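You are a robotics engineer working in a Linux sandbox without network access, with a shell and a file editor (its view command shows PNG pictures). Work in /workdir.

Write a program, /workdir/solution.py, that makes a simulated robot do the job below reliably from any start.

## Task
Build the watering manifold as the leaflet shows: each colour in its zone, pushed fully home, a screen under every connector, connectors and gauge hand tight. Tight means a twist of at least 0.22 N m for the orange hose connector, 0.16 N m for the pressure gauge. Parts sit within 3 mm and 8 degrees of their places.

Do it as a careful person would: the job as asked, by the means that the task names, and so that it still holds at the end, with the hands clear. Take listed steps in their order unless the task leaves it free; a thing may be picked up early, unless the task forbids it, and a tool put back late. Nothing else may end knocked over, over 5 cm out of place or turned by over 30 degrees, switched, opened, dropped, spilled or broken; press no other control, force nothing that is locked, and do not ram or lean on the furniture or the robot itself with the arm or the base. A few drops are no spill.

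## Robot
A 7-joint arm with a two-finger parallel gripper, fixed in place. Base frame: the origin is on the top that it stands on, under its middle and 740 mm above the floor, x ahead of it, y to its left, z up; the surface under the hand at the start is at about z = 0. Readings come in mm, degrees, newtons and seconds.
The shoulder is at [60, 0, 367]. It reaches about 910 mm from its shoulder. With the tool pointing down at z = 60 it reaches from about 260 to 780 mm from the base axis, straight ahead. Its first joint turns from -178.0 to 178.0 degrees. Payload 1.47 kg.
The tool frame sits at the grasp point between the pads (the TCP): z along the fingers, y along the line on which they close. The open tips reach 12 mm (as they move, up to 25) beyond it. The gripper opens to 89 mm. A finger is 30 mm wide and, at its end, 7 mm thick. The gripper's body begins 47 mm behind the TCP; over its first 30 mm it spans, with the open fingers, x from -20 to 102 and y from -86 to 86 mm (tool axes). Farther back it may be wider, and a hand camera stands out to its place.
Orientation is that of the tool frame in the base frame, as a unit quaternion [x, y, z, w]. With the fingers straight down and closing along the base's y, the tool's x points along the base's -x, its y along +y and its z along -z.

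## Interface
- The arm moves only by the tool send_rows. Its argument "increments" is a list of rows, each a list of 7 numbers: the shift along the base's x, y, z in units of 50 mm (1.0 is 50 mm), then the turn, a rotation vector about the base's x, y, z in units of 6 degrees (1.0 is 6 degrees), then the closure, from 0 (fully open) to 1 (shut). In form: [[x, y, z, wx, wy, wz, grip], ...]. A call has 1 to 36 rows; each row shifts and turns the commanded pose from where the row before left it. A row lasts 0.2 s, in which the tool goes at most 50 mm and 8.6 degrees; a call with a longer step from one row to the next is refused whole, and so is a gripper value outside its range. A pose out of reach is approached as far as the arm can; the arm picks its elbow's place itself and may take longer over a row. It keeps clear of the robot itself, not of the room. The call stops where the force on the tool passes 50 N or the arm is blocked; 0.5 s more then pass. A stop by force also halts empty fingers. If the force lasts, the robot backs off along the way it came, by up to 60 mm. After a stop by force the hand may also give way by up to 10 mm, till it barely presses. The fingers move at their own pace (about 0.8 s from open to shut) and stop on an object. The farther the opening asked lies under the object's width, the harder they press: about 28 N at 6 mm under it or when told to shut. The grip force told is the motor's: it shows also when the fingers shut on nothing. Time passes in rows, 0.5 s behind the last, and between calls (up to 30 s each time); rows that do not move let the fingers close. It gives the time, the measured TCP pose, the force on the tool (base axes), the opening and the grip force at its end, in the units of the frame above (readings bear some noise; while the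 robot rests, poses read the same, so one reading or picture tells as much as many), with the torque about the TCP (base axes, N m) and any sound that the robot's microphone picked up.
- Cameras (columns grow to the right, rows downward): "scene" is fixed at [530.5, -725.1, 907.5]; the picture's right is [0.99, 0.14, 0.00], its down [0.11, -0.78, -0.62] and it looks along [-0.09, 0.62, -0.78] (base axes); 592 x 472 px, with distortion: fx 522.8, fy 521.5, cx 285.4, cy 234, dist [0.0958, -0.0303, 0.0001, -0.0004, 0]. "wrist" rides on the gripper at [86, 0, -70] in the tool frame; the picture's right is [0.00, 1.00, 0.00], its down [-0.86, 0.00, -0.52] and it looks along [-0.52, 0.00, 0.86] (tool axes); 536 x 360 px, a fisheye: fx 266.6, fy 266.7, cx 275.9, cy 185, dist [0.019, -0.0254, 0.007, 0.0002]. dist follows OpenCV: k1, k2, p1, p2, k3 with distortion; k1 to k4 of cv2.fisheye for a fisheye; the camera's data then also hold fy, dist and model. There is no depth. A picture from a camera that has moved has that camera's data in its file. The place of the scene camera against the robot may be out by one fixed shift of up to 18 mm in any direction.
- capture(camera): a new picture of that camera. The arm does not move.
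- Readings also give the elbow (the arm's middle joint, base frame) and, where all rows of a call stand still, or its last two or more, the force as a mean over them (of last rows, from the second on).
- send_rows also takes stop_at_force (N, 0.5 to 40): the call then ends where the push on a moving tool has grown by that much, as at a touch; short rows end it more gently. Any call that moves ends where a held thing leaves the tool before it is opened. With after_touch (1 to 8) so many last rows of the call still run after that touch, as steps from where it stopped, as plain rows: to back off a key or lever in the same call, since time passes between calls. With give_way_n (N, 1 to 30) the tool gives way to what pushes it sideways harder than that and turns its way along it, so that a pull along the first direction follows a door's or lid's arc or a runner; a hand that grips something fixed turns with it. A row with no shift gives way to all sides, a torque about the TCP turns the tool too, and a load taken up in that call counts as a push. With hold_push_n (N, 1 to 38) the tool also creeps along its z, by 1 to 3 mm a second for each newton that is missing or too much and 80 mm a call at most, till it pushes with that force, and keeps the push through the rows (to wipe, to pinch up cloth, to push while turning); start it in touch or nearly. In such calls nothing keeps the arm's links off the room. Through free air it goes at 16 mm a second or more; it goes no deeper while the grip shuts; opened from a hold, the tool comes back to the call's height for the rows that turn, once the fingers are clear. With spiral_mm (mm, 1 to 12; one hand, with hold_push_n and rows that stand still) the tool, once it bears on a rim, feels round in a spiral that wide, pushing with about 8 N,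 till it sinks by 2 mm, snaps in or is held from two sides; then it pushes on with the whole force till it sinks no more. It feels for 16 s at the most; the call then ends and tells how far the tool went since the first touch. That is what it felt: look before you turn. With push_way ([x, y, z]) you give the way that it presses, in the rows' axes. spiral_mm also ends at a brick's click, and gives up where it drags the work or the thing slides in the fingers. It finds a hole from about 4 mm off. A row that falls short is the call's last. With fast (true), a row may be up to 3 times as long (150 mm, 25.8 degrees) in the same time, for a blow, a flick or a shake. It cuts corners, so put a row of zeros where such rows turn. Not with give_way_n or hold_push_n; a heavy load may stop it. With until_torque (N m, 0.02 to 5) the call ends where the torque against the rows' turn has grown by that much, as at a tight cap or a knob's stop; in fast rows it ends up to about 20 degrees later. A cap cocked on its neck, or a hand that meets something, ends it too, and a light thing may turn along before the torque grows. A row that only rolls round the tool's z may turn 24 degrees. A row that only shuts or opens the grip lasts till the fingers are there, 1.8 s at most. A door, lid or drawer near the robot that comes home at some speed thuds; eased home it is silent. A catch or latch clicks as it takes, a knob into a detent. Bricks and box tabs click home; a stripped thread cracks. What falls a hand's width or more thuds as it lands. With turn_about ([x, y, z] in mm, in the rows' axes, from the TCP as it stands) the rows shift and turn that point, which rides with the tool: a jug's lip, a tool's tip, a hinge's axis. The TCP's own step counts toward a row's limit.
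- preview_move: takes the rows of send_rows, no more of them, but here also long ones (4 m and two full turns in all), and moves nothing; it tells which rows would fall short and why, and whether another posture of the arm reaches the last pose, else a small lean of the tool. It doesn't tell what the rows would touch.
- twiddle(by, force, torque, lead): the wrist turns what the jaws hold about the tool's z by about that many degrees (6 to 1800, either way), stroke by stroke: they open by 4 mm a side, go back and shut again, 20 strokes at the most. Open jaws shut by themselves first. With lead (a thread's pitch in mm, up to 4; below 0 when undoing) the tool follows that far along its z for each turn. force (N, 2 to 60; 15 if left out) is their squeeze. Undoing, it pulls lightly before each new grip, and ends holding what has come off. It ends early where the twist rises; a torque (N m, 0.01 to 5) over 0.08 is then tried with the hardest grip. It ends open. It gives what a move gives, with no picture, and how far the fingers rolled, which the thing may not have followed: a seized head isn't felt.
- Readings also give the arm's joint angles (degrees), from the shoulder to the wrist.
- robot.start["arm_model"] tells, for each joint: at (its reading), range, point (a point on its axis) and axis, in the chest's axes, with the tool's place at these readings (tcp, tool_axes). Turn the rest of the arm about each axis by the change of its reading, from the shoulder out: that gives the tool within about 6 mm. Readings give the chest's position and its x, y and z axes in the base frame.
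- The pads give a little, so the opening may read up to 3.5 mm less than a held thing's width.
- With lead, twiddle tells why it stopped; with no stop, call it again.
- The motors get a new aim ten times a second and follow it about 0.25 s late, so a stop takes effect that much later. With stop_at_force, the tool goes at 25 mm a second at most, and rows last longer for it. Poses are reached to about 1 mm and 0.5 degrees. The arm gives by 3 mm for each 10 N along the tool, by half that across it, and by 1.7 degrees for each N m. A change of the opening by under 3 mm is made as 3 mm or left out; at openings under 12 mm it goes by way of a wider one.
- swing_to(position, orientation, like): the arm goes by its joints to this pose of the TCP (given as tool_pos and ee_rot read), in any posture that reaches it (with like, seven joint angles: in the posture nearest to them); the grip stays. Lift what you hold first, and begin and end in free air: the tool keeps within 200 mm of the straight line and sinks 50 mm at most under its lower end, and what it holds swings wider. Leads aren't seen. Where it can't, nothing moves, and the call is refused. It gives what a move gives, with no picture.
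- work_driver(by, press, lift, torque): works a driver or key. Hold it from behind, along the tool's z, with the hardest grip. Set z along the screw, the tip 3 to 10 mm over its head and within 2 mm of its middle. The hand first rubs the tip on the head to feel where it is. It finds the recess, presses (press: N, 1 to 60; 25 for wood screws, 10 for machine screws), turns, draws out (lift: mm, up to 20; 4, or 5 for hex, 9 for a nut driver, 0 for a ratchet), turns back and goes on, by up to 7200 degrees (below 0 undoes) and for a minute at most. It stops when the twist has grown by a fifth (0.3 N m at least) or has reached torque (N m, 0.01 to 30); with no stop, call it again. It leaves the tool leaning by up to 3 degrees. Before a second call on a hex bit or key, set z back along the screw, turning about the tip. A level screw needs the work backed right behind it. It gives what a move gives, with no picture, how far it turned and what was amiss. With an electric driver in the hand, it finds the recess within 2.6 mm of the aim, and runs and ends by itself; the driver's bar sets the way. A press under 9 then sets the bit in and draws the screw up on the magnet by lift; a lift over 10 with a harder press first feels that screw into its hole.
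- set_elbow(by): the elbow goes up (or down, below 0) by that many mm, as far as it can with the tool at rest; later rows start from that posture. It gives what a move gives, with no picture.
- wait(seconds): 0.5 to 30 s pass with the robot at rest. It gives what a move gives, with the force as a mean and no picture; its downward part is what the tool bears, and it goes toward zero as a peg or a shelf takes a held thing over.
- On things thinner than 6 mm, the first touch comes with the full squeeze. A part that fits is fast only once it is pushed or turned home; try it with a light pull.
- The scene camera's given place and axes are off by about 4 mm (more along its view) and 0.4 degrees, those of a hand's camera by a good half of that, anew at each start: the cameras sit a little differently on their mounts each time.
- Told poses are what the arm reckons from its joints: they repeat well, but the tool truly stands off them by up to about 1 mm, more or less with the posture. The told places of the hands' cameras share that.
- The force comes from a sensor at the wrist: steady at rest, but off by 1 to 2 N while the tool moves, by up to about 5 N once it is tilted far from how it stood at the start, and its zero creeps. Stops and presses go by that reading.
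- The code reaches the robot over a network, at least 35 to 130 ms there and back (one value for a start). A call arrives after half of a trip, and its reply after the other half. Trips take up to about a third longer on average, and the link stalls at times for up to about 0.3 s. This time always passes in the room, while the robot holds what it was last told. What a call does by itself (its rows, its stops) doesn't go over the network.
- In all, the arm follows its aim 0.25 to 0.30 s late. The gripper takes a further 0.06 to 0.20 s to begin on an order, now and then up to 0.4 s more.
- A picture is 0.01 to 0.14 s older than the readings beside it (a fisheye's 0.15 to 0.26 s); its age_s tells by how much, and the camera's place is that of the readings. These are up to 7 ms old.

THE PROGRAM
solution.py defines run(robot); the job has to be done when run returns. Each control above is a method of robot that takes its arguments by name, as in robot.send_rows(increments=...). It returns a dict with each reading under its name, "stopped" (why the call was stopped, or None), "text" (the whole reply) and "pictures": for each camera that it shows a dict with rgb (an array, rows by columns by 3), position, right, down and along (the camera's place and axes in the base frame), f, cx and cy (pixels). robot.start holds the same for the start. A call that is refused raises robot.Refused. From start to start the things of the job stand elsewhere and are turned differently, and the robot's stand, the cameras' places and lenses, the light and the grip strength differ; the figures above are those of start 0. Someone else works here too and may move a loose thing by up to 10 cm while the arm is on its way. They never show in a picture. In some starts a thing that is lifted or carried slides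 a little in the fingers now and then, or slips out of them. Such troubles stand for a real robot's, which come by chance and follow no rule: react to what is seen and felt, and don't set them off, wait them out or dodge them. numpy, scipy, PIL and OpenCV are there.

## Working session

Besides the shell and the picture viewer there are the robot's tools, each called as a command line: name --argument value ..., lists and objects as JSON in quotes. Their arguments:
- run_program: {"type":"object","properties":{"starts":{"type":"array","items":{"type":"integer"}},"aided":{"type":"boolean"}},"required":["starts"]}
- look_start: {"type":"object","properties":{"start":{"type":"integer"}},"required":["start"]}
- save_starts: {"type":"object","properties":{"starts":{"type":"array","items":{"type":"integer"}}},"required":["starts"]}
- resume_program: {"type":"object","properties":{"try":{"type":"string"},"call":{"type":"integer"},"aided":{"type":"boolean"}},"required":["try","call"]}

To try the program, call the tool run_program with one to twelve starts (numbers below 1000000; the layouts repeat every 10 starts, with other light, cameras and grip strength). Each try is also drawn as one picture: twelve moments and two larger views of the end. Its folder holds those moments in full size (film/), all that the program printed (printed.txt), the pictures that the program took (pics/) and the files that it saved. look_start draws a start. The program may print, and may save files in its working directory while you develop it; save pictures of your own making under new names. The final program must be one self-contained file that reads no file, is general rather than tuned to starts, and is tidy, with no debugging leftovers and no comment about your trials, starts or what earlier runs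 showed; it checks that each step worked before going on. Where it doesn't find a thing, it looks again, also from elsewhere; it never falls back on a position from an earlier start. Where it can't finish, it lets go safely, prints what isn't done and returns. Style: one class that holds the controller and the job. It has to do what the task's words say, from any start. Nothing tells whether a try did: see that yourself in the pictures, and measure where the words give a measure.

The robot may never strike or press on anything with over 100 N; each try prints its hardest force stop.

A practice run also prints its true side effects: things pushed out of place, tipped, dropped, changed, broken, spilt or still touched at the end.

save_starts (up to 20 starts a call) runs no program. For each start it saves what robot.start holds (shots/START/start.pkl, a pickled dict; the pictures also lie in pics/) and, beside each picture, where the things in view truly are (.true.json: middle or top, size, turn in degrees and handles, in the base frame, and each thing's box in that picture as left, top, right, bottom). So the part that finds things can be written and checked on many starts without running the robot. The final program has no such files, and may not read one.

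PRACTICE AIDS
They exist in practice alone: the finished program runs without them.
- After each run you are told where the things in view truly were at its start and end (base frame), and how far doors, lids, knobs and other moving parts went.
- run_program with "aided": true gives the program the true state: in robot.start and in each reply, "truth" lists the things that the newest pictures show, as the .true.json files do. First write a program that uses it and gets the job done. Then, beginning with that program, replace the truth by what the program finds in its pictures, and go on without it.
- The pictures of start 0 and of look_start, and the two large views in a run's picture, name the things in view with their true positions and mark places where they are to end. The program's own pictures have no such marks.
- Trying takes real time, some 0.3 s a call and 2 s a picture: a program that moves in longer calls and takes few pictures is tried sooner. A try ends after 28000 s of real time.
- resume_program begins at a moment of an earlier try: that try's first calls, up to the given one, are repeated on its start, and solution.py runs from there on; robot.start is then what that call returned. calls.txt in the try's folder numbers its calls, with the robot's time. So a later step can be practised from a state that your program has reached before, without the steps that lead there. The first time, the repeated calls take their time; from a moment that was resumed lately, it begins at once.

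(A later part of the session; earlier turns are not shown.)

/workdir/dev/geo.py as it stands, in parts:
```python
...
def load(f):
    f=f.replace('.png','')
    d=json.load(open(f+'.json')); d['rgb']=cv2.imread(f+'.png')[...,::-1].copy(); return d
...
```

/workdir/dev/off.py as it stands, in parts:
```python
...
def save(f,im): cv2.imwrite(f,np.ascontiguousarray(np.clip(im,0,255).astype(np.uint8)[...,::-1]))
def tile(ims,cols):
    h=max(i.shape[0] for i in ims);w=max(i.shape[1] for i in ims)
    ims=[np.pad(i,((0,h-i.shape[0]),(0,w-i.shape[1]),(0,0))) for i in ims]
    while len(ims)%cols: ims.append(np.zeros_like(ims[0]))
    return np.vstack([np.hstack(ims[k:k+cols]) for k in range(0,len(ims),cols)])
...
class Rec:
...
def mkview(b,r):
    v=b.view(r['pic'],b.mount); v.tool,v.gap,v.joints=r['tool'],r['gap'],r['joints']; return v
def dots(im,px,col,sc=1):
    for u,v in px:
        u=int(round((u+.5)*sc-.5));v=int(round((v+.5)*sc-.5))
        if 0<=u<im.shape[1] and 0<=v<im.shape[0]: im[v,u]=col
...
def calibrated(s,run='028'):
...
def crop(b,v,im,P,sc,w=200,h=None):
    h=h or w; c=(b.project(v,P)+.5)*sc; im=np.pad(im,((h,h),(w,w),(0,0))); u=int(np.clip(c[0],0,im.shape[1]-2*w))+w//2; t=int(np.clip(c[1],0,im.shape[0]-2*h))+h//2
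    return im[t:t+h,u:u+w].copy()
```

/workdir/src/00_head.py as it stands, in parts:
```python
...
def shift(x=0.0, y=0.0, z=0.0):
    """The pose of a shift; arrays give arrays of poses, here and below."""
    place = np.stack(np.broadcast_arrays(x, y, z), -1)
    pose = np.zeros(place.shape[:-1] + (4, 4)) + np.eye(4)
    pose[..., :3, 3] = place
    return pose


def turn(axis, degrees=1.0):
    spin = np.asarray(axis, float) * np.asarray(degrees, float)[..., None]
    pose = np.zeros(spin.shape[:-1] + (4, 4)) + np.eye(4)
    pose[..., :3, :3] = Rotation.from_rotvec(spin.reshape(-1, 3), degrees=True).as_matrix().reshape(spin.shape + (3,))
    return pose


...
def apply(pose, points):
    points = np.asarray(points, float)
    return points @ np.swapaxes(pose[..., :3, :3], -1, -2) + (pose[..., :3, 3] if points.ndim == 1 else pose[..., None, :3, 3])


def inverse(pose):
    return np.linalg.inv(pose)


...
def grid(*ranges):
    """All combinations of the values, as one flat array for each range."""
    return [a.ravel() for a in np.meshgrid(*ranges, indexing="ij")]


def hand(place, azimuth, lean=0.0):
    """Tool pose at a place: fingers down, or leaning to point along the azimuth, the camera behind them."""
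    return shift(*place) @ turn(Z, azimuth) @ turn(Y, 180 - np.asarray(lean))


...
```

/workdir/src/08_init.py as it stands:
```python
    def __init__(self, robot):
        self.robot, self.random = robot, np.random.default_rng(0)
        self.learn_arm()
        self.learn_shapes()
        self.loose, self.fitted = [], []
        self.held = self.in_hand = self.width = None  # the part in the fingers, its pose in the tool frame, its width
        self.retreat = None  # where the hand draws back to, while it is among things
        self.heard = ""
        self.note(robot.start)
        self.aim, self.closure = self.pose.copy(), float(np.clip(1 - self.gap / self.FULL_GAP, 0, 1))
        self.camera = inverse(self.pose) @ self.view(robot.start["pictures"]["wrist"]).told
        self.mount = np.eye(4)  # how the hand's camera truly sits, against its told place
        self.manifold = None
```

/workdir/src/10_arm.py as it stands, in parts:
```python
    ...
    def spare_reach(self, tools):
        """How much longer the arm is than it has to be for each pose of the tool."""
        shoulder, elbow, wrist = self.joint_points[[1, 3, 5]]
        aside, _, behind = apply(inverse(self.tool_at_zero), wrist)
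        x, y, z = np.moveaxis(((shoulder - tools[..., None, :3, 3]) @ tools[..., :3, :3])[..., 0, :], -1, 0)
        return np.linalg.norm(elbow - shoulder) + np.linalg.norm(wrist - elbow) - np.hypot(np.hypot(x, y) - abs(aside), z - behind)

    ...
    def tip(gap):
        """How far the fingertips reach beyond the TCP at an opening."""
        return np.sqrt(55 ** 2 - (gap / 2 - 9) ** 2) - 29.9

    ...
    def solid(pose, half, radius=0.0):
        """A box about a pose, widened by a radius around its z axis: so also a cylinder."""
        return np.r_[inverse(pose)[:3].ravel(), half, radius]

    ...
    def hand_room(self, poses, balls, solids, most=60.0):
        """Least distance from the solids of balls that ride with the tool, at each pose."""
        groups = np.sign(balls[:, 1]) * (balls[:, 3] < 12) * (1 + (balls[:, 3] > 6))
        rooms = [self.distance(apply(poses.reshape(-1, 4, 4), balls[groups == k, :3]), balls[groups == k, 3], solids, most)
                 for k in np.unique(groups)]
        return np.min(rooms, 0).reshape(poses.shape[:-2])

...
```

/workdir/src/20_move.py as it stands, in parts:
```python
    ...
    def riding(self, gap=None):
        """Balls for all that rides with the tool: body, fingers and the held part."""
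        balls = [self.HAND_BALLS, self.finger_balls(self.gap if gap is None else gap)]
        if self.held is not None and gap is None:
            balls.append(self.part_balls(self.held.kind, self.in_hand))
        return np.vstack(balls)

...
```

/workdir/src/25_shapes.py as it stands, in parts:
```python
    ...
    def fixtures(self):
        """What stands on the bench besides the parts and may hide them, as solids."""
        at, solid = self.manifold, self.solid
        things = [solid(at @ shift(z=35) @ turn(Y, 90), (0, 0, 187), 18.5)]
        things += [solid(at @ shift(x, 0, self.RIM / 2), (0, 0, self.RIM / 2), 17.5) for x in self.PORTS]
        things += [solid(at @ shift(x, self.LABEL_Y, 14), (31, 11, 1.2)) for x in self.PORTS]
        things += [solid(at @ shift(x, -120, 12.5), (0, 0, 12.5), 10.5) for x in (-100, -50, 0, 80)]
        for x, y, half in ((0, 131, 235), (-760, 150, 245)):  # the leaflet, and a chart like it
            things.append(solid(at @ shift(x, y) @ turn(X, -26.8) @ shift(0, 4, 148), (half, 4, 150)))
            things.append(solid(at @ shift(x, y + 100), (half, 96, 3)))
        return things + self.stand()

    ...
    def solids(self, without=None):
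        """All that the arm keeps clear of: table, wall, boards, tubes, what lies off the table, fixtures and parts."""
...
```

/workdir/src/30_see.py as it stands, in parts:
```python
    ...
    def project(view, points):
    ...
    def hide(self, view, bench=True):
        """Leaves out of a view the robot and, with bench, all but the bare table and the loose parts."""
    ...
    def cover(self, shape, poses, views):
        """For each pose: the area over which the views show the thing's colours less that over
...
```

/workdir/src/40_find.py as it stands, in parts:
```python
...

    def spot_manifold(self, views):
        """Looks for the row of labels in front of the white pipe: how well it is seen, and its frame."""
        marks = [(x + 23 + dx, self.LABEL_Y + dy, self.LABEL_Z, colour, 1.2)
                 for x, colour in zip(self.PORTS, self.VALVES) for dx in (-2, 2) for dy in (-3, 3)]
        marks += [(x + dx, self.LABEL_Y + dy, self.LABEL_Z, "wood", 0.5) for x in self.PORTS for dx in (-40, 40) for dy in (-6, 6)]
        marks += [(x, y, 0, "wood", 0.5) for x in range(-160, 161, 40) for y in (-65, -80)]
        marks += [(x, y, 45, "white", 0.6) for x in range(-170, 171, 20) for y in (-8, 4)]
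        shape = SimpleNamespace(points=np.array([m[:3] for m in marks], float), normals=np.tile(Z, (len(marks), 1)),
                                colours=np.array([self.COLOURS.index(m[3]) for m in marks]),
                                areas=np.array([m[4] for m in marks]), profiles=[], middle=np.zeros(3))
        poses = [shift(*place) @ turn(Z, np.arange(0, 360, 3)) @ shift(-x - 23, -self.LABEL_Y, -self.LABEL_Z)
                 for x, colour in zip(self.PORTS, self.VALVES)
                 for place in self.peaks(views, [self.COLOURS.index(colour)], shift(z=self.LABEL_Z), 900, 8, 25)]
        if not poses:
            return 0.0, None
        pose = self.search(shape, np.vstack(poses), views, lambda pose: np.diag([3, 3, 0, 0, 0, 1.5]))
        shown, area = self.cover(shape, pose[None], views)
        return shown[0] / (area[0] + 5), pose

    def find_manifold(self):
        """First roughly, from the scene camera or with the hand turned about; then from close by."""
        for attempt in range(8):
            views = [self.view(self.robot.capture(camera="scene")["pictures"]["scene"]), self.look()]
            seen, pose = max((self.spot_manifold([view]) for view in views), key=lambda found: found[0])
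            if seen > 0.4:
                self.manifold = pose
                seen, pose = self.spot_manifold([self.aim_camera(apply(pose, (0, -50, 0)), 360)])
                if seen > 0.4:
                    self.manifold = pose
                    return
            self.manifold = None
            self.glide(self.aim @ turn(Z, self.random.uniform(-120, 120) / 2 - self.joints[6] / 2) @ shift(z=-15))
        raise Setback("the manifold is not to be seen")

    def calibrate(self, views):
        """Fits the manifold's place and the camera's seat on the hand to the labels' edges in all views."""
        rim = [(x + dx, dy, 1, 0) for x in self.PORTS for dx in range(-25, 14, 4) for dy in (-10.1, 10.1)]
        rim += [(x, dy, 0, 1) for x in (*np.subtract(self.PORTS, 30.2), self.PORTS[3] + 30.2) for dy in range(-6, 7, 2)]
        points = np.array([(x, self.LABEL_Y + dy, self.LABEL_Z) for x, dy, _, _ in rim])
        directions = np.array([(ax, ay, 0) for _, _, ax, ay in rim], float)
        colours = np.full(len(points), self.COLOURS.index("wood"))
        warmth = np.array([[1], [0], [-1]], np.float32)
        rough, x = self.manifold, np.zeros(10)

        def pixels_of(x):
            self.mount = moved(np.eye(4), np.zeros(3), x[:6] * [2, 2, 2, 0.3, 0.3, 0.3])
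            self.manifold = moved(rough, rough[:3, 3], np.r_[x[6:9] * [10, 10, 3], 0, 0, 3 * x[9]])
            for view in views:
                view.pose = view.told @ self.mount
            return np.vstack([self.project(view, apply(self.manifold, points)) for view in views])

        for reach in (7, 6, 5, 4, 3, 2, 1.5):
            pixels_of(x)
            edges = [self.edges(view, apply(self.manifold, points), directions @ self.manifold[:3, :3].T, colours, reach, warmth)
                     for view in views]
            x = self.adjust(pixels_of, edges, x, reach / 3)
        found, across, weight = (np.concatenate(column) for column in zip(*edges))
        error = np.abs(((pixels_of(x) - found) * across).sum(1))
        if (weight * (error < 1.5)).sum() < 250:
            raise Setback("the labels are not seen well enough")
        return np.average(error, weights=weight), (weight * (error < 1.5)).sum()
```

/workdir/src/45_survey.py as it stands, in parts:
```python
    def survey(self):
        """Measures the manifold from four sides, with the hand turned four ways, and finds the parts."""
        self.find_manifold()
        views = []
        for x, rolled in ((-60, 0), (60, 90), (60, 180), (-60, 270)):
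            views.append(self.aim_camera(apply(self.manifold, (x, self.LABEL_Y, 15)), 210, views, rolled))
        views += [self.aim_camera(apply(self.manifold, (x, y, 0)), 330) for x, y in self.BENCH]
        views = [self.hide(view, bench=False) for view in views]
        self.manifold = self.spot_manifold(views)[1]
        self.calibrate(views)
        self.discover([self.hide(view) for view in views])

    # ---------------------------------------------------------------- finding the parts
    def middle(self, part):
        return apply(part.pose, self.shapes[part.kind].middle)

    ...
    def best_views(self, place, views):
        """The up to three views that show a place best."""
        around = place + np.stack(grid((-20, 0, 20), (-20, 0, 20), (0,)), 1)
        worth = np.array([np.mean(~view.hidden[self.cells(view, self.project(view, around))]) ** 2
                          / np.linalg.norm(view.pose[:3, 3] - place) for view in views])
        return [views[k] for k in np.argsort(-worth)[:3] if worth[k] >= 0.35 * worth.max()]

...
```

```bash
cd /workdir && cat dev/off.py dev/t14.py dev/t15.py dev/x_collect.py dev/x_common.py dev/last.sh dev/mont.py; ls runs | tail -15; ls runs/029* 
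```

```text
# offline harness: Builder on a saved start
import glob,pickle,json,time,numpy as np,cv2,sys
np.set_printoptions(precision=2, suppress=True, linewidth=200)
exec(''.join(open(f).read() for f in sorted(glob.glob('/workdir/src/*.py'))),globals())
class Mock:
    class Refused(Exception): pass
    def __init__(s,n): s.start=pickle.load(open(f'/workdir/shots/{n}/start.pkl','rb'))
def pic(f):
    f=f.replace('.png',''); d=json.load(open(f+'.json')); d['rgb']=cv2.imread(f+'.png')[...,::-1].copy(); return d
def save(f,im): cv2.imwrite(f,np.ascontiguousarray(np.clip(im,0,255).astype(np.uint8)[...,::-1]))
def tile(ims,cols):
    h=max(i.shape[0] for i in ims);w=max(i.shape[1] for i in ims)
    ims=[np.pad(i,((0,h-i.shape[0]),(0,w-i.shape[1]),(0,0))) for i in ims]
    while len(ims)%cols: ims.append(np.zeros_like(ims[0]))
    return np.vstack([np.hstack(ims[k:k+cols]) for k in range(0,len(ims),cols)])
MT={0:(550,-73,0,-45),1:(550,-73,0,-45),3:(550,-73,0,-45),2:(460,63,-2,180),9:(460,63,-2,180),5:(510,63,-2,180),6:(460,113,-2,180),7:(410,113,-2,180),4:(287,-490,0,-90),8:(352,-125,0,-135)}
def Mtrue(s): m=MT[s%10]; return shift(*m[:3])@turn(Z,m[3])
class Rec:
    class Refused(Exception): pass
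    def __init__(s,f):
        d=pickle.load(open(f,'rb')); s.start=d['start']; s.rec=d['rec']
def mkview(b,r):
    v=b.view(r['pic'],b.mount); v.tool,v.gap,v.joints=r['tool'],r['gap'],r['joints']; return v
def dots(im,px,col,sc=1):
    for u,v in px:
        u=int(round((u+.5)*sc-.5));v=int(round((v+.5)*sc-.5))
        if 0<=u<im.shape[1] and 0<=v<im.shape[0]: im[v,u]=col
def plane(b,v,M,xr,yr,z,res):
    xs=np.arange(*xr,res);ys=np.arange(*yr,res)[::-1]
    P=np.stack(np.broadcast_arrays(xs[None,:],ys[:,None],z),-1).astype(float)
    uv=b.project(v,apply(M,P.reshape(-1,3))).reshape(len(ys),len(xs),2).astype(np.float32)
    return cv2.remap(v.rgb,uv[...,0],uv[...,1],cv2.INTER_CUBIC)
import os
def calibrated(s,run='028'):
    R=Rec(f'/workdir/runs/{run}_start{s}/rec.pkl'); b=Builder(R)
    views=[b.hide(mkview(b,r),bench=False) for r in R.rec[1:11+1]]
    f=f'/workdir/v/cal{run}_{s}.pkl'
    if os.path.exists(f): b.manifold,b.mount=pickle.load(open(f,'rb'))
    else:
        q,b.manifold=b.spot_manifold(views); r0=b.manifold; res=b.calibrate(views); pickle.dump((b.manifold,b.mount),open(f,'wb'))
        print(s,'%.2f'%q,'rough',b.between(Mtrue(s),r0)[[0,1,5]],'fine',b.between(Mtrue(s),b.manifold)[[0,1,2,5]],b.between(np.eye(4),b.mount),res)
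    for v in views: v.pose=v.told@b.mount
    return R,b,views
NAMES={'filter screen':'screen','orange hose connector':'connector','pressure gauge':'gauge','red shut-off valve':'red valve','blue shut-off valve':'blue valve','green shut-off valve':'green valve'}
def truths(R):
    T={}
    for r in R.rec:
        for t in r['truth'] or []:
            k=NAMES.get(t['name'],t['name'])
            if k in NAMES.values() or 'riser' in k: T[k,tuple(np.round(np.array(t['centre'])/15))]=dict(t,kind=k)
    return list(T.values())
def centre(b,p):
    return apply(p.pose,((7 if 'valve' in p.kind else 0),0,b.shapes[p.kind].length/2))
def overlay(b,v,parts,sc=2,col=(255,0,255)):
    im=cv2.resize(v.rgb,None,fx=sc,fy=sc,interpolation=cv2.INTER_CUBIC)
    for p in parts:
        pts=b.outline(b.shapes[p.kind],apply(inverse(p.pose),v.pose[:3,3]))[0]
        dots(im,b.project(v,apply(p.pose,pts)),(0,255,255) if 'red' in p.kind or 'purple' in p.kind or p.kind in('screen','connector') else col,sc)
    return im
def crop(b,v,im,P,sc,w=200,h=None):
    h=h or w; c=(b.project(v,P)+.5)*sc; im=np.pad(im,((h,h),(w,w),(0,0))); u=int(np.clip(c[0],0,im.shape[1]-2*w))+w//2; t=int(np.clip(c[1],0,im.shape[0]-2*h))+h//2
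    return im[t:t+h,u:u+w].copy()
from off import *
def steps(b):
    out=[('gauge',3,61.5)]; Ls=list(b.RISERS.values())
    out+=[(c+' riser',i,53) for i,c in enumerate(b.RISERS)]
    out+=[(c+' valve',i,34+Ls[i]) for i,c in enumerate(b.VALVES)]
    out+=[('screen',i,34+Ls[i]+50) for i in range(3)]+[('connector',i,34+Ls[i]+55.5) for i in range(3)]
    return out
for s in map(int,sys.argv[1:]):
    R,b,views=calibrated(s); views=[b.hide(v) for v in views[1:]]
    b.loose=pickle.load(open(f'../v/loose{s}.pkl','rb')); b.joints=views[-1].joints; out=[]
    for p in b.loose: b.polish(p,b.best_views(b.middle(p),views)); p.pose[2,3]+=b.ground(b.middle(p))[2]-b.lowest(b.shapes[p.kind],p.pose) if 'valve' not in p.kind else 0
    for kind,i,z in steps(b):
        part=min((p for p in b.loose if p.kind==kind),key=lambda p:abs(apply(inverse(b.manifold),b.middle(p))[1]-30))
        home=b.manifold@shift(b.PORTS[i],0,z); seats=home@shift(z=8*(kind=='screen'))@turn(Z,np.arange(0,360,15)); t0=time.time()
        plan=b.plan_grasp(part,seats,np.zeros(24),True); tag=''
        if not plan: plan=b.plan_grasp(part,*b.resting_places(kind),False); tag='STAGE '
        if plan:
            way,q,ih,w,op=plan; h=inverse(ih); room=b.hand_room(way[:3],b.riding(op),b.solids(part)).min()
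            out.append('%s%s l%d b%d s%d x%d w%d+%d r%.1f %.0fs'%(tag,kind[:3]+kind[-2:],angle(way[2,:3,2],-Z),angle(h[:3,2],-Z),apply(h,(0,0,b.tip(w)))[2],ih[0,3] if abs(ih[2,2])>.99 else 0,w,op-w,room,time.time()-t0))
        else: out.append('NONE %s %s'%(kind,apply(inverse(b.manifold),b.middle(part)).round()))
        b.forget(part); part.pose=home@turn(Z,-90); b.fitted.append(part)
    print(s,' | '.join(out),flush=True)
from off import *
b=Builder(Mock(0)); print(b.joint_points,b.joint_axes,b.tool_at_zero,b.low,b.high)
q=np.random.uniform(b.low+2,b.high-2,(200000,7)); q[:,0]=0; q[:,3]=np.random.uniform(0,40,len(q)); T=b.links(q)[1]
for L in (150,200,225,250,275):
    W=T[:,:3,3]-L*T[:,:3,2]-b.joint_points[1]; d=np.linalg.norm(W,axis=1); a=angle(W,T[:,:3,2])
    print(L,[int(d[(a>k)&(a<k+15)].max()) for k in range(0,120,15)])

import pickle, time
def run(robot):
    b = Builder(robot); rec = []; t0 = time.time()
    def logged():
        b.note(robot.wait(seconds=0.5)); r = robot.capture(camera="wrist")
        v = b.view(r["pictures"]["wrist"], b.mount); v.tool, v.gap, v.joints = b.pose, b.gap, b.joints
        rec.append(dict(pic=r["pictures"]["wrist"], tool=b.pose, gap=b.gap, joints=b.joints, truth=r.get("truth"), tag=tag[0], M=b.manifold))
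        return v
    b.look = logged; tag = ['survey']
    try:
        b.survey()
        N={'filter screen':'screen','orange hose connector':'connector','pressure gauge':'gauge','red shut-off valve':'red valve','blue shut-off valve':'blue valve','green shut-off valve':'green valve'}
        T={}
        for r in rec:
            for t in r['truth']:
                k=N.get(t['name'],t['name'])
                if k in b.shapes: T[k,tuple(t['centre'])]=t
        b.loose=[SimpleNamespace(kind=k,pose=shift(*c[:2])@turn(Z,t['yaw']-90)@b.rest(b.shapes[k],t['tilt'],90*(t['tilt']>20))) for (k,c),t in T.items()]
        done=set()
        for (k,c),t in T.items():
            tag[0]=(k,c)
            try:
                v=b.aim_camera(np.array(c),200); w=b.aim_camera(np.array(c),180,[v])
                x,y,_=apply(inverse(b.manifold),c)
                if k not in done and y<-170 and 'riser' not in k:
                    done.add(k); tag[0]=('near',k,c)
                    for a0 in (0,120,240):
                        slant,around,roll=grid((58,64),np.arange(a0,a0+91,30),np.arange(0,360,30))
                        cams=shift(*c)@turn(Z,around)@turn(Y,slant)@turn(Z,roll-around)@shift(z=135)@turn(X,160)
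                        tools=cams@inverse(b.camera); room=b.hand_room(tools,b.riding(),b.solids())
                        b.go(tools[:,None],np.where(room>12,angle(tools[:,:3,2],-Z)/30,np.inf)); b.look()
            except Setback as e: print(k,c,e)
    finally:
        pickle.dump(dict(start=robot.start, rec=rec), open('rec.pkl', 'wb'))
    # ---- dev only
    def __init__(self, robot, M):
        self.robot=robot; self.random=np.random.default_rng(0); self.held=None
        self.learn_arm(); self.note(robot.start); self.aim=self.pose.copy(); self.M=M
        self.closure=float(np.clip(1-self.gap/self.FULL_GAP,0,1)) if robot.start['grasp_force']<5 else 1.0
        self.extra=[self.solid(M@shift(0,-135,12),(150,45,13))]
    def solids(self):
        M=self.M; s=self.solid
        return [s(M@shift(0,0,-500),(3e3,3e3,500)),s(M@shift(0,850,0),(3e3,500,3e3)),
          s(M@shift(0,133,0)@turn(X,-26.8)@shift(0,60,148),(212,60,150)),s(M@shift(-760,150,0)@turn(X,-26.8)@shift(0,60,148),(245,60,150)),
          s(shift(0,52,85),(137,185,16)),s(shift(0,0,35),(0,0,35),135),s(shift(-90,180,500),(0,0,500),40),s(shift(60,0,170),(0,0,70),60),
          s(M@shift(0,0,6),(185,50,6)),s(M@shift(0,0,34),(175,17,34))]+self.extra
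    def part_balls(self,kind,pose):
        return np.array([[*apply(pose,(0,0,z)),20] for z in (10,35,60)])
    def show(self,t=''):
        r=self.reply; print(t,'t',r['clock'],r['tool_pos'],'F',r['contact_force'],'T',r['torque'],'gap',r['finger_gap'],r['grasp_force'],[ (k,v) for k,v in r.items() if k not in STD and k!='mean force' and 'as much as' not in str(v)],'STOP' if r['stopped'] else '')
    def truth(self,name):
        r=self.robot.capture(camera='wrist')
        for t in r.get('truth',[]):
            if name in t['name']: print('   truth',t['name'],t['centre'],t['yaw'],t['tilt'],t['foot_top_z'])
    def go(self,ways,costs=None):
        ways=np.array(ways); costs=np.zeros(len(ways)) if costs is None else np.array(costs,float)
        r=self.hand_room(ways[:,0],self.riding(),self.solids()); costs=np.where(r>3,costs,np.inf)
        c,i,q=self.choose(ways,costs); self.travel(q); print('go',round(c,1),i,q.round(),'err',(self.joints-q).round()); return i
STD={'stopped','text','clock','tool_pos','ee_rot','contact_force','torque','finger_gap','grasp_force','joint angles','elbow',"joints allow a turn about the tool's z of",'chest position','chest axes','truth','pictures'}
np.set_printoptions(precision=2, suppress=True, linewidth=200)
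class P: kind='x'
def pulltest(b,name,lim=12,n=8):
    for k in range(n):
        b.send([[0,0,1.5,0,0,0],[0]*6,[0]*6])
        if b.force[2]<-lim: break
    b.show('pulled %d'%k); b.truth(name)
def side_fit(b,W,g,seat,name,opening,under=False):
    b.open_to(opening); i=b.go([[shift(z=60)@g,shift(z=30)@g,g]]); b.truth(name)
    b.glide(g); b.trim(g); b.show('at'); b.open_to(0); b.show('shut')
    b.in_hand=inverse(b.pose)@W; b.held=P
    b.glide(shift(z=90)@g)
    T=[shift(*seat)@turn(Z,a)@inverse(b.in_hand) for a in range(0,360,15)]
    T=[t for t in T if t[1,2]<0.01]
    i=b.go([[shift(z=z)@t for z in (40,10,-20)]+[shift(z=-15)@t@shift(z=-35)] for t in T]); t=T[i]
    b.glide(shift(z=6)@t); b.trim(shift(z=6)@t); b.show('over'); b.truth(name)
    b.line(shift(z=-25)@t,step=1,stop_at_force=3); b.show('touch depth %.1f'%(t[2,3]-b.pose[2,3]))
    if t[2,3]-b.pose[2,3]<8:
        b.send(np.zeros((3,6)),hold_push_n=10,spiral_mm=4,push_way=[0,0,-1]); b.show('spiral')
    b.truth(name); return t
def tr(b,name,near=None):
    r=b.robot.capture(camera='wrist'); L=[t for t in r.get('truth',[]) if name in t['name']]
    if not L:
        r=b.robot.capture(camera='scene'); L=[t for t in r.get('truth',[]) if name in t['name']]
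    if near is not None: L.sort(key=lambda t:np.linalg.norm(np.array(t['centre'][:2])-near[:2]))
    print('   truth',L[0]); return L[0]
def hover(b,name,poses,near=None,opening=50):
    b.open_to(opening)
    t=tr(b,name,near)
    for k in range(4):
        G=poses(t); i=b.go([[shift(z=70)@g,shift(z=30)@g,g] for g in G]); b.robot.wait(seconds=3)
        u=tr(b,name,np.array(t['centre']))
        if np.abs(np.array(u['centre'])-t['centre']).max()<2: return G[i],u
        t=u
def put(b,seat,rot=range(0,360,15)):
    T=[shift(*seat)@turn(Z,a)@inverse(b.in_hand) for a in rot]
    if len(T)>1: T=[t for t in T if t[1,2]<0.01]
    i=b.go([[shift(z=z)@t for z in (40,10,-20)]+[shift(z=-15)@t@shift(z=-35)] for t in T]); t=T[i]
    b.glide(shift(z=6)@t); b.trim(shift(z=6)@t); b.show('over')
    b.line(shift(z=-25)@t,step=1,stop_at_force=3); b.show('touch depth %.1f'%(t[2,3]-b.pose[2,3]))
    if t[2,3]-b.pose[2,3]<8:
        b.send(np.zeros((3,6)),hold_push_n=10,spiral_mm=4,push_way=[0,0,-1]); b.show('spiral')
    return t
def yaws(b,*names,near=(580,63)):
    r=b.robot.capture(camera='wrist'); out=[]
    for n in names:
        L=[t for t in r.get('truth',[]) if n in t['name'] and np.hypot(t['centre'][0]-near[0],t['centre'][1]-near[1])<30]
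        out+=[(n,t['yaw'],t['foot_top_z'][0],t['tilt']) for t in L]
    print('      ',out)
#!/bin/bash
cut -c1-${1:-230} $(ls -d /workdir/runs/* | tail -1)/printed.txt
import sys,cv2,numpy as np,glob
# usage: mont.py out cols scale files...
out,cols,sc=sys.argv[1],int(sys.argv[2]),float(sys.argv[3])
ims=[]
for f in sys.argv[4:]:
    i=cv2.imread(f); i=cv2.resize(i,None,fx=sc,fy=sc,interpolation=cv2.INTER_CUBIC if sc>1 else cv2.INTER_AREA)
    cv2.putText(i,f.split('/')[-1][:12],(3,14),0,.5,(0,255,255),1); ims.append(i)
h=max(i.shape[0] for i in ims);w=max(i.shape[1] for i in ims)
ims=[np.pad(i,((0,h-i.shape[0]),(0,w-i.shape[1]),(0,0))) for i in ims]
while len(ims)%cols: ims.append(np.zeros_like(ims[0]))
cv2.imwrite(out,np.vstack([np.hstack(ims[k:k+cols]) for k in range(0,len(ims),cols)]))
027_start2
028_start0
028_start1
028_start2
028_start3
028_start4
028_start5
028_start6
028_start7
028_start8
028_start9
029_start0
029_start4
029_start5
029_start7
runs/029_start0:
calls.txt
film
film.png
pics
printed.txt
rec.pkl
solution.py

runs/029_start4:
calls.txt
film
film.png
pics
printed.txt
rec.pkl
solution.py

runs/029_start5:
calls.txt
film
film.png
pics
printed.txt
rec.pkl
solution.py

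runs/029_start7:
calls.txt
film
film.png
pics
printed.txt
rec.pkl
solution.py
```

View /workdir/start0/pics/000_scene.png

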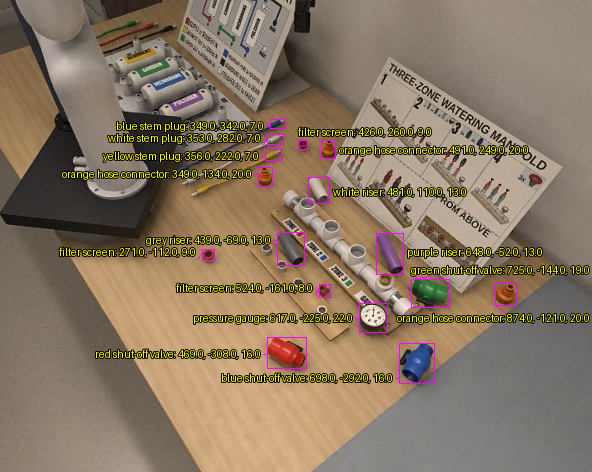

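```bash
cd /workdir/dev && export OMP_NUM_THREADS=1 OPENBLAS_NUM_THREADS=1 && cat > t16.py <<'E'
from off import *
R,b,views=calibrated(0); views=[b.hide(v) for v in views[1:]]
b.loose=pickle.load(open(f'../v/loose0.pkl','rb'))
part=max(b.loose,key=lambda p:p.pose[0,3]); print(part.kind,part.pose,apply(inverse(b.manifold),b.middle(part)))
b.loose=[part]
S=b.solids(part)
c=apply(part.pose,(0,0,0))
for s in (12,25,32,38):
  for lean in (30,40,50,60,70,80):
    row=[]
    for az in range(-50,61,10):
        T=hand(c+[0,0,s],az,lean)@shift(z=-b.tip(16)+6)
        best=[]
        for f in (0,180):
            t=T@turn(Z,f)
            rooms=[b.hand_room(t[None],b.riding(26),[x])[0] for x in S]
            best.append((min(rooms),np.argmin(rooms),b.spare_reach(t)))
        m=max(best)
        row.append('%4d/%3d#%-2d'%(m[2],m[0],m[1]))
    print(s,lean,' '.join(row))
for k,x in enumerate(S): print(k,apply(inverse(b.manifold)@inverse(np.r_[x[:12],0,0,0,1].reshape(4,4)),(0,0,0)).round(),x[12:])
E
python3 t16.py; cat ../shots/0/pics/*scene*.true.json 2>/dev/null | head -c 100; ls ../shots/0
```

```text
connector [[   0.67   -0.74    0.    873.12]
 [   0.74    0.67    0.   -121.28]
 [   0.      0.      1.     -0.14]
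 [   0.      0.      0.      1.  ]] [263.51 195.51  14.38]
12 30  -23/-40#21  -11/-37#21   -2/-34#21    2/-37#21    4/-27#21    3/-20#21    0/-28#21   -8/-20#21  -19/-13#21  -33/-11#21  -51/-12#21  -70/-12#21
12 40   -8/-42#21    5/-42#21   15/-32#21   21/-36#21   23/-24#21   22/-24#21   17/-24#21    9/-15#21   -3/ -8#21  -21/-14#21  -43/-12#21  -68/ -7#21
12 50    0/-45#21   15/-40#21   25/-31#21   29/-37#21   29/-23#21   29/-27#21   27/-21#21   19/-13#21    5/-10#21  -14/-14#21  -40/ -8#21  -70/ -3#21
12 60    2/-32#21   19/-42#21   28/-37#21   29/-40#21   24/-25#21   27/-27#21   29/-21#21   23/-11#21    8/-10#21  -13/-12#21  -42/ -6#21  -76/ -3#0 
12 70    0/-27#21   19/-44#21   28/-43#21   28/-36#21   20/-29#21   26/-26#21   29/-22#21   23/-11#21    6/-10#21  -18/-13#21  -50/ -9#0   -87/-11#6 
12 80   -8/-28#0    12/-31#21   25/-40#21   29/-33#21   29/-35#21   29/-28#0    27/-28#0    17/-36#8    -1/-28#0   -28/-28#0   -62/-28#0  -101/-28#0 
25 30  -20/-43#21   -8/-31#21    0/-39#21    5/-31#21    7/-21#21    6/-26#21    2/-22#21   -5/-14#21  -16/-10#21  -31/-12#21  -48/-11#21  -68/ -6#21
25 40   -5/-37#21    9/-37#21   19/-38#21   25/-31#21   27/-21#21   26/-27#21   21/-18#21   12/ -9#21    0/-14#21  -18/-12#21  -40/ -6#21  -65/ -3#21
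25 50    3/-48#21   20/-44#21   29/-34#21   34/-31#21   34/-22#21   34/-26#21   31/-15#21   23/ -7#21    9/-14#21  -11/ -8#21  -37/ -7#21  -67/ -1#21
25 60    7/-37#21   24/-37#21   33/-32#21   34/-34#21   30/-21#21   33/-26#21   34/-15#21   28/ -7#21   13/-14#21   -9/ -8#21  -38/ -6#21  -72/  0#21
25 70    4/-28#21   24/-49#21   33/-40#21   33/-39#21   24/-23#21   31/-28#21   34/-16#21   28/ -7#21   11/-14#21  -13/ -8#21  -45/ -6#21  -82/  0#21
25 80   -3/-27#21   18/-37#21   30/-39#21   35/-35#21   34/-29#21   34/-28#21   33/-19#21   23/-29#8     4/-16#8   -23/-15#0   -57/-15#0   -96/-17#6 
32 30  -19/-40#21   -7/-33#21    1/-38#21    7/-28#21    9/-21#21    8/-27#21    3/-19#21   -4/-11#21  -15/-13#21  -29/-14#21  -47/ -8#21  -67/ -4#21
32 40   -3/-40#21   11/-33#21   21/-40#21   27/-27#21   29/-24#21   28/-24#21   23/-15#21   14/ -9#21    1/-13#21  -16/-10#21  -38/ -7#21  -64/ -3#21
32 50    5/-45#21   22/-40#21   32/-38#21   36/-28#21   37/-25#21   37/-23#21   34/-12#21   25/-10#21   11/-12#21   -9/-11#21  -35/ -7#21  -65/ -1#21
32 60    9/-40#21   27/-40#21   36/-33#21   37/-31#21   33/-24#0    36/-23#21   37/-12#21   30/-10#21   15/-10#21   -7/-11#21  -36/ -6#21  -71/  0#21
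32 70    7/-32#21   26/-46#21   36/-37#21   36/-36#21   26/-22#21   34/-24#21   37/-13#21   30/-11#21   14/-11#21  -11/-12#21  -43/ -6#21  -80/  0#21
32 80    0/-24#21   21/-40#21   33/-42#21   37/-38#21   36/-26#21   37/-28#21   35/-16#21   25/-24#8     6/-14#21  -20/-11#21  -54/ -8#0   -94/-10#6 
38 30  -18/-37#21   -5/-35#21    3/-36#21    8/-26#21   10/-24#21    9/-25#21    5/-17#21   -2/ -8#21  -14/-13#21  -28/-12#21  -46/ -7#21  -66/ -4#21
38 40   -2/-43#21   12/-31#21   22/-37#21   28/-25#21   30/-27#21   29/-21#21   25/-12#21   16/-11#21    2/-13#21  -15/-11#21  -37/ -7#21  -63/ -3#21
38 50    7/-42#21   23/-38#21   34/-40#21   38/-26#21   39/-28#21   39/-20#21   36/ -9#21   27/-13#21   13/-10#21   -7/-12#21  -34/ -7#21  -64/ -1#21
38 60   11/-43#21   29/-43#21   38/-35#21   39/-29#21   36/-26#21   38/-20#21   39/ -9#21   32/-13#21   17/ -9#21   -5/-12#21  -35/ -6#21  -69/  0#21
38 70    9/-34#21   28/-43#21   38/-34#21   38/-34#21   28/-25#21   36/-22#21   39/-10#21   33/-13#21   16/ -9#21   -9/-12#21  -41/ -6#21  -78/  0#21
38 80    1/-25#21   23/-43#21   36/-44#21   39/-40#21   38/-23#21   39/-25#21   38/-13#21   28/-19#8     9/-11#21  -18/-12#21  -52/ -6#21  -91/ -4#6 
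0 [  -0.    0. -500.] [3000. 3000.  500.    0.]
1 [  0. 850.   0.] [3000.  500. 3000.    0.]
2 [-0.  0.  8.] [186.   51.    7.5   0. ]
3 [   0. -120.    3.] [136.  26.   3.   0.]
4 [-390.   22.    6.] [ 53. 175.   7.   0.]
5 [-770.    0.   38.] [295. 150.  38.   0.]
6 [1295.   -0.    0.] [1000. 1000.    2.    0.]
7 [1420.    0.    0.] [1000. 1000.   45.    0.]
8 [ 0. -0. 35.] [  0.    0.  187.   18.5]
9 [-120.    0.   36.] [ 0.   0.  36.  17.5]
10 [-40.   0.  36.] [ 0.   0.  36.  17.5]
11 [40.  0. 36.] [ 0.   0.  36.  17.5]
12 [120.   0.  36.] [ 0.   0.  36.  17.5]
13 [-120.  -36.   14.] [31.  11.   1.2  0. ]
14 [-40. -36.  14.] [31.  11.   1.2  0. ]
15 [ 40. -36.  14.] [31.  11.   1.2  0. ]
16 [120. -36.  14.] [31.  11.   1.2  0. ]
17 [-100. -120.   13.] [ 0.   0.  12.5 10.5]
18 [ -50. -120.   13.] [ 0.   0.  12.5 10.5]
19 [   0. -120.   13.] [ 0.   0.  12.5 10.5]
20 [  80. -120.   13.] [ 0.   0.  12.5 10.5]
21 [  0. 201. 130.] [235.   4. 150.   0.]
22 [ -0. 231.   0.] [235.  96.   3.   0.]
23 [-760.  220.  130.] [245.   4. 150.   0.]
24 [-760.  250.    0.] [245.  96.   3.   0.]
25 [-476. -300.   85.] [137. 185.  16.   0.]
26 [-439. -336.   35.] [  0.   0.  35. 135.]
27 [-630. -273.  500.] [  0.   0. 500.  40.]
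28 [-397. -294.  170.] [ 0.  0. 70. 60.]
{"time_s": 0.0, "things": [{"name": "filter screen", "centre": [271.0, -112.0, 9.0], "size": [25.0, pics
start.pkl
```

```bash
cd /workdir/dev && export OMP_NUM_THREADS=1 OPENBLAS_NUM_THREADS=1 && cat > t17.py <<'E'
from off import *
ims=[]
R=Rec('/workdir/runs/029_start0/rec.pkl'); 
R0,b,views=calibrated(0,'029')
for k,r in enumerate(R.rec):
    if isinstance(r['tag'],tuple) and r['tag'][0]!='near' and r['tag'][1][0]>700 and r['tag'][1][1]>-200:
        v=mkview(b,r); im=cv2.resize(v.rgb,None,fx=1.5,fy=1.5)
        F=b.manifold@shift(0,133)@turn(X,-26.8)
        P=[(x,0,z) for x in (-210,210) for z in range(0,298,4)]+[(x,0,z) for z in (0,297) for x in range(-210,211,4)]
        dots(im,b.project(v,apply(F,P)),(255,0,255),1.5); ims.append(im); print(k,r['tag'])
save('../v/a.png',tile(ims,2))
E
python3 t17.py; python3 - <<'E'
import json,glob
for s in (0,1,3,2,5):
  for f in glob.glob(f'/workdir/shots/{s}/pics/*scene*.true.json'):
    d=json.load(open(f)); print(s,[ (t['name'],t['centre'],t['size'],t['yaw']) for t in d['things'] if not any(k in t['name'] for k in ('screen','valve','riser','gauge','connector'))], [k for k in d if k!='things'])
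E
```

```text
38 ('green valve', (725.0, -144.0, 19.0))
39 ('green valve', (725.0, -144.0, 19.0))
40 ('connector', (874.0, -121.0, 20.0))
41 ('connector', (874.0, -121.0, 20.0))
0 [('white stem plug', [353.0, 282.0, 7.0], [14.0, 14.0, 44.0], 135.0), ('blue stem plug', [349.0, 342.0, 7.0], [14.0, 14.0, 44.0], 135.0), ('yellow stem plug', [356.0, 222.0, 7.0], [14.0, 14.0, 44.0], 135.0)] ['time_s']Traceback (most recent call last):
  File "<stdin>", line 4, in <module>
KeyError: 'size'
```

View /workdir/v/a.png

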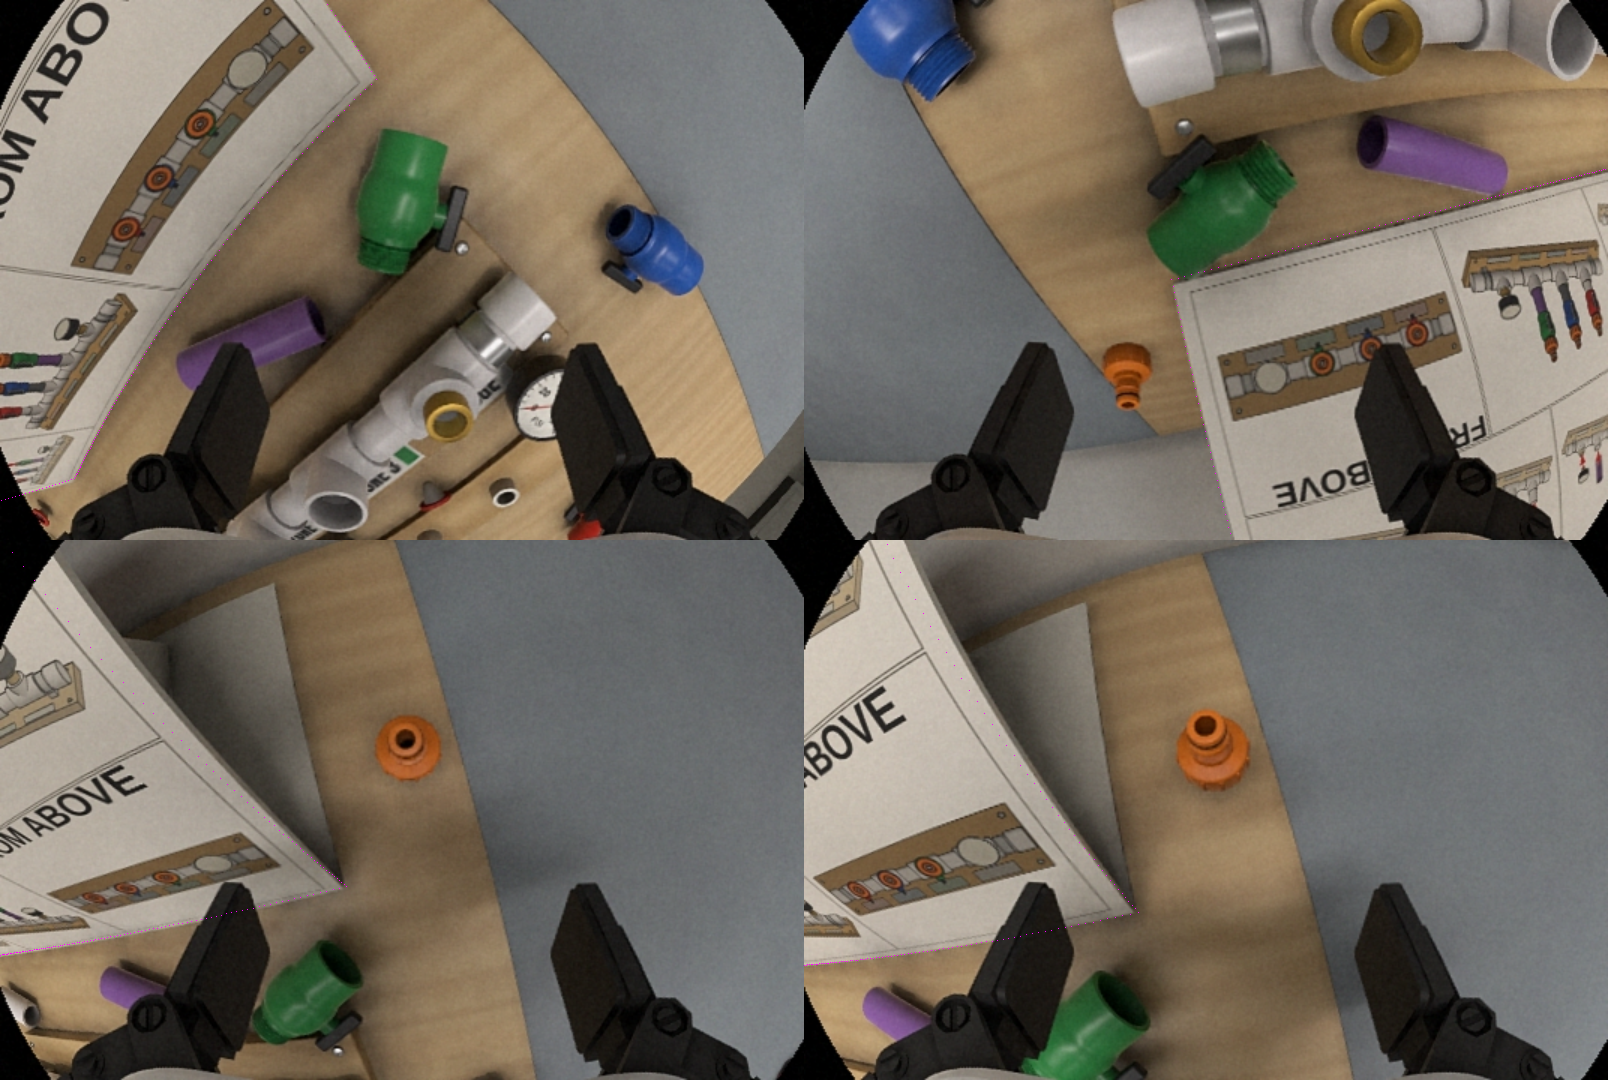

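```bash
cd /workdir && export OMP_NUM_THREADS=1 OPENBLAS_NUM_THREADS=1 && python3 - <<'E'
import re
p='src/40_find.py'; s=open(p).read()
old=s[s.index("        shape = SimpleNamespace(points=np.array([m[:3]"):s.index("        poses = [shift(*place) @ turn(Z, np.arange(0, 360, 3))")]
s=s.replace(old,"        shape = self.pattern(marks)\n")
s=s.replace('''    def spot_manifold(self, views):''','''    def pattern(self, marks):
        """A thing known only by some spots on it and around it: (x, y, z, colour, weight)."""
        return SimpleNamespace(points=np.array([m[:3] for m in marks], float), normals=np.tile(Z, (len(marks), 1)),
                               colours=np.array([self.COLOURS.index(m[3]) for m in marks]),
                               areas=np.array([m[4] for m in marks]), profiles=[], middle=np.zeros(3))

    def spot_manifold(self, views):''')
s=s.replace("        return np.average(error, weights=weight), (weight * (error < 1.5)).sum()\n","")
s=s.rstrip('\n')+'''

    def measure_leaflet(self, views):
        """Finds the foot of the leaflet, which stands behind the manifold, by its white margin against the table."""
        face = turn(X, -self.LEAFLET_LEAN)
        marks = [(*apply(face, (side * x, 0, z)), "white", 1) for side in (-1, 1) for x in (204, 207) for z in range(5, 60, 6)]
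        marks += [(side * x, y, 0, "wood", 1) for side in (-1, 1) for x in (213, 217) for y in range(0, 16, 3)]
        marks += [mark for x in range(-200, 201, 20) for mark in ((*apply(face, (x, 0, 3)), "white", 1), (x, -3, 0, "wood", 1))]
        poses = self.manifold @ shift(*grid(np.arange(-60, 61, 1.5), np.arange(110, 160, 1.5)))
        self.leaflet = poses[np.argmax(self.cover(self.pattern(marks), poses, views)[0])]

'''
open(p,'w').write(s)
p='src/05_const.py'; s=open(p).read()
s=s.replace("    BENCH =","    LEAFLET_LEAN = 26.8\n    BENCH =");open(p,'w').write(s)
p='src/08_init.py'; s=open(p).read()
s=s.replace("self.manifold = None","self.manifold = self.leaflet = None");open(p,'w').write(s)
p='src/45_survey.py'; s=open(p).read()
s=s.replace("        self.calibrate(views)\n","        self.calibrate(views)\n        self.measure_leaflet(views)\n");open(p,'w').write(s)
p='src/25_shapes.py'; s=open(p).read()
s=s.replace('''        for x, y, half in ((0, 131, 235), (-760, 150, 245)):  # the leaflet, and a chart like it
            things.append(solid(at @ shift(x, y) @ turn(X, -26.8) @ shift(0, 4, 148), (half, 4, 150)))
            things.append(solid(at @ shift(x, y + 100), (half, 96, 3)))
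''','''        leaflet = (at @ shift(0, 131), 240) if self.leaflet is None else (self.leaflet, 212)
        for foot, half in (leaflet, (at @ shift(-760, 150), 245)):  # the leaflet, and a chart like it
            things.append(solid(foot @ turn(X, -self.LEAFLET_LEAN) @ shift(0, 3, 148), (half, 4, 150)))
            things.append(solid(foot @ shift(0, 100), (half, 96, 3)))
''');open(p,'w').write(s)
p='dev/off.py'; s=open(p).read()
s=s.replace("    for v in views: v.pose=v.told@b.mount\n","    for v in views: v.pose=v.told@b.mount\n    b.measure_leaflet(views)\n");open(p,'w').write(s)
E
cd dev; cat > t18.py <<'E'
from off import *
ims=[]
for s in range(10):
    R,b,views=calibrated(s); print(s,(inverse(b.manifold)@b.leaflet)[:2,3])
    F=b.leaflet@turn(X,-26.8)
    P=[(x,0,z) for x in (-210,210) for z in range(0,298,2)]+[(x,0,z) for z in (0,297) for x in range(-210,211,2)]
    for side in (-1,1):
        c=apply(F,(side*210,0,0)); v=b.best_views(c,views)[0]
        im=cv2.resize(v.rgb,None,fx=2,fy=2); dots(im,b.project(v,apply(F,P)),(255,0,255),2); ims.append(crop(b,v,im,c,2,200))
save('../v/a.png',tile(ims,8))
E
python3 t18.py; python3 t14.py 0
```

```text
0 [ -0. 134.]
1 [ -0. 134.]
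2 [  1.5 134. ]
3 [-21. 125.]
4 [  0. 134.]
5 [-18. 137.]
6 [  0. 131.]
7 [  1.5 134. ]
8 [ -1.5 134. ]
9 [  1.5 134. ]
0 gauge l0 b0 s19 x0 w49+16 r8.3 1s | whier l16 b75 s52 x0 w26+16 r4.8 1s | greer l0 b89 s60 x0 w26+6 r3.1 1s | purer l16 b75 s58 x0 w26+16 r7.1 1s | redve l15 b75 s29 x0 w38+16 r13.6 1s | bluve l10 b89 s30 x0 w38+16 r10.8 1s | greve l30 b60 s-1 x0 w33+16 r4.2 1s | scren l30 b29 s8 x0 w24+15 r1.3 0s | scren l0 b0 s11 x-4 w24+15 r2.7 1s | scren l14 b14 s12 x0 w24+15 r9.7 1s | conor l0 b0 s3 x0 w34+16 r5.5 1s | conor l0 b0 s2 x0 w34+16 r4.3 0s | NONE connector [263. 195.  14.]
```

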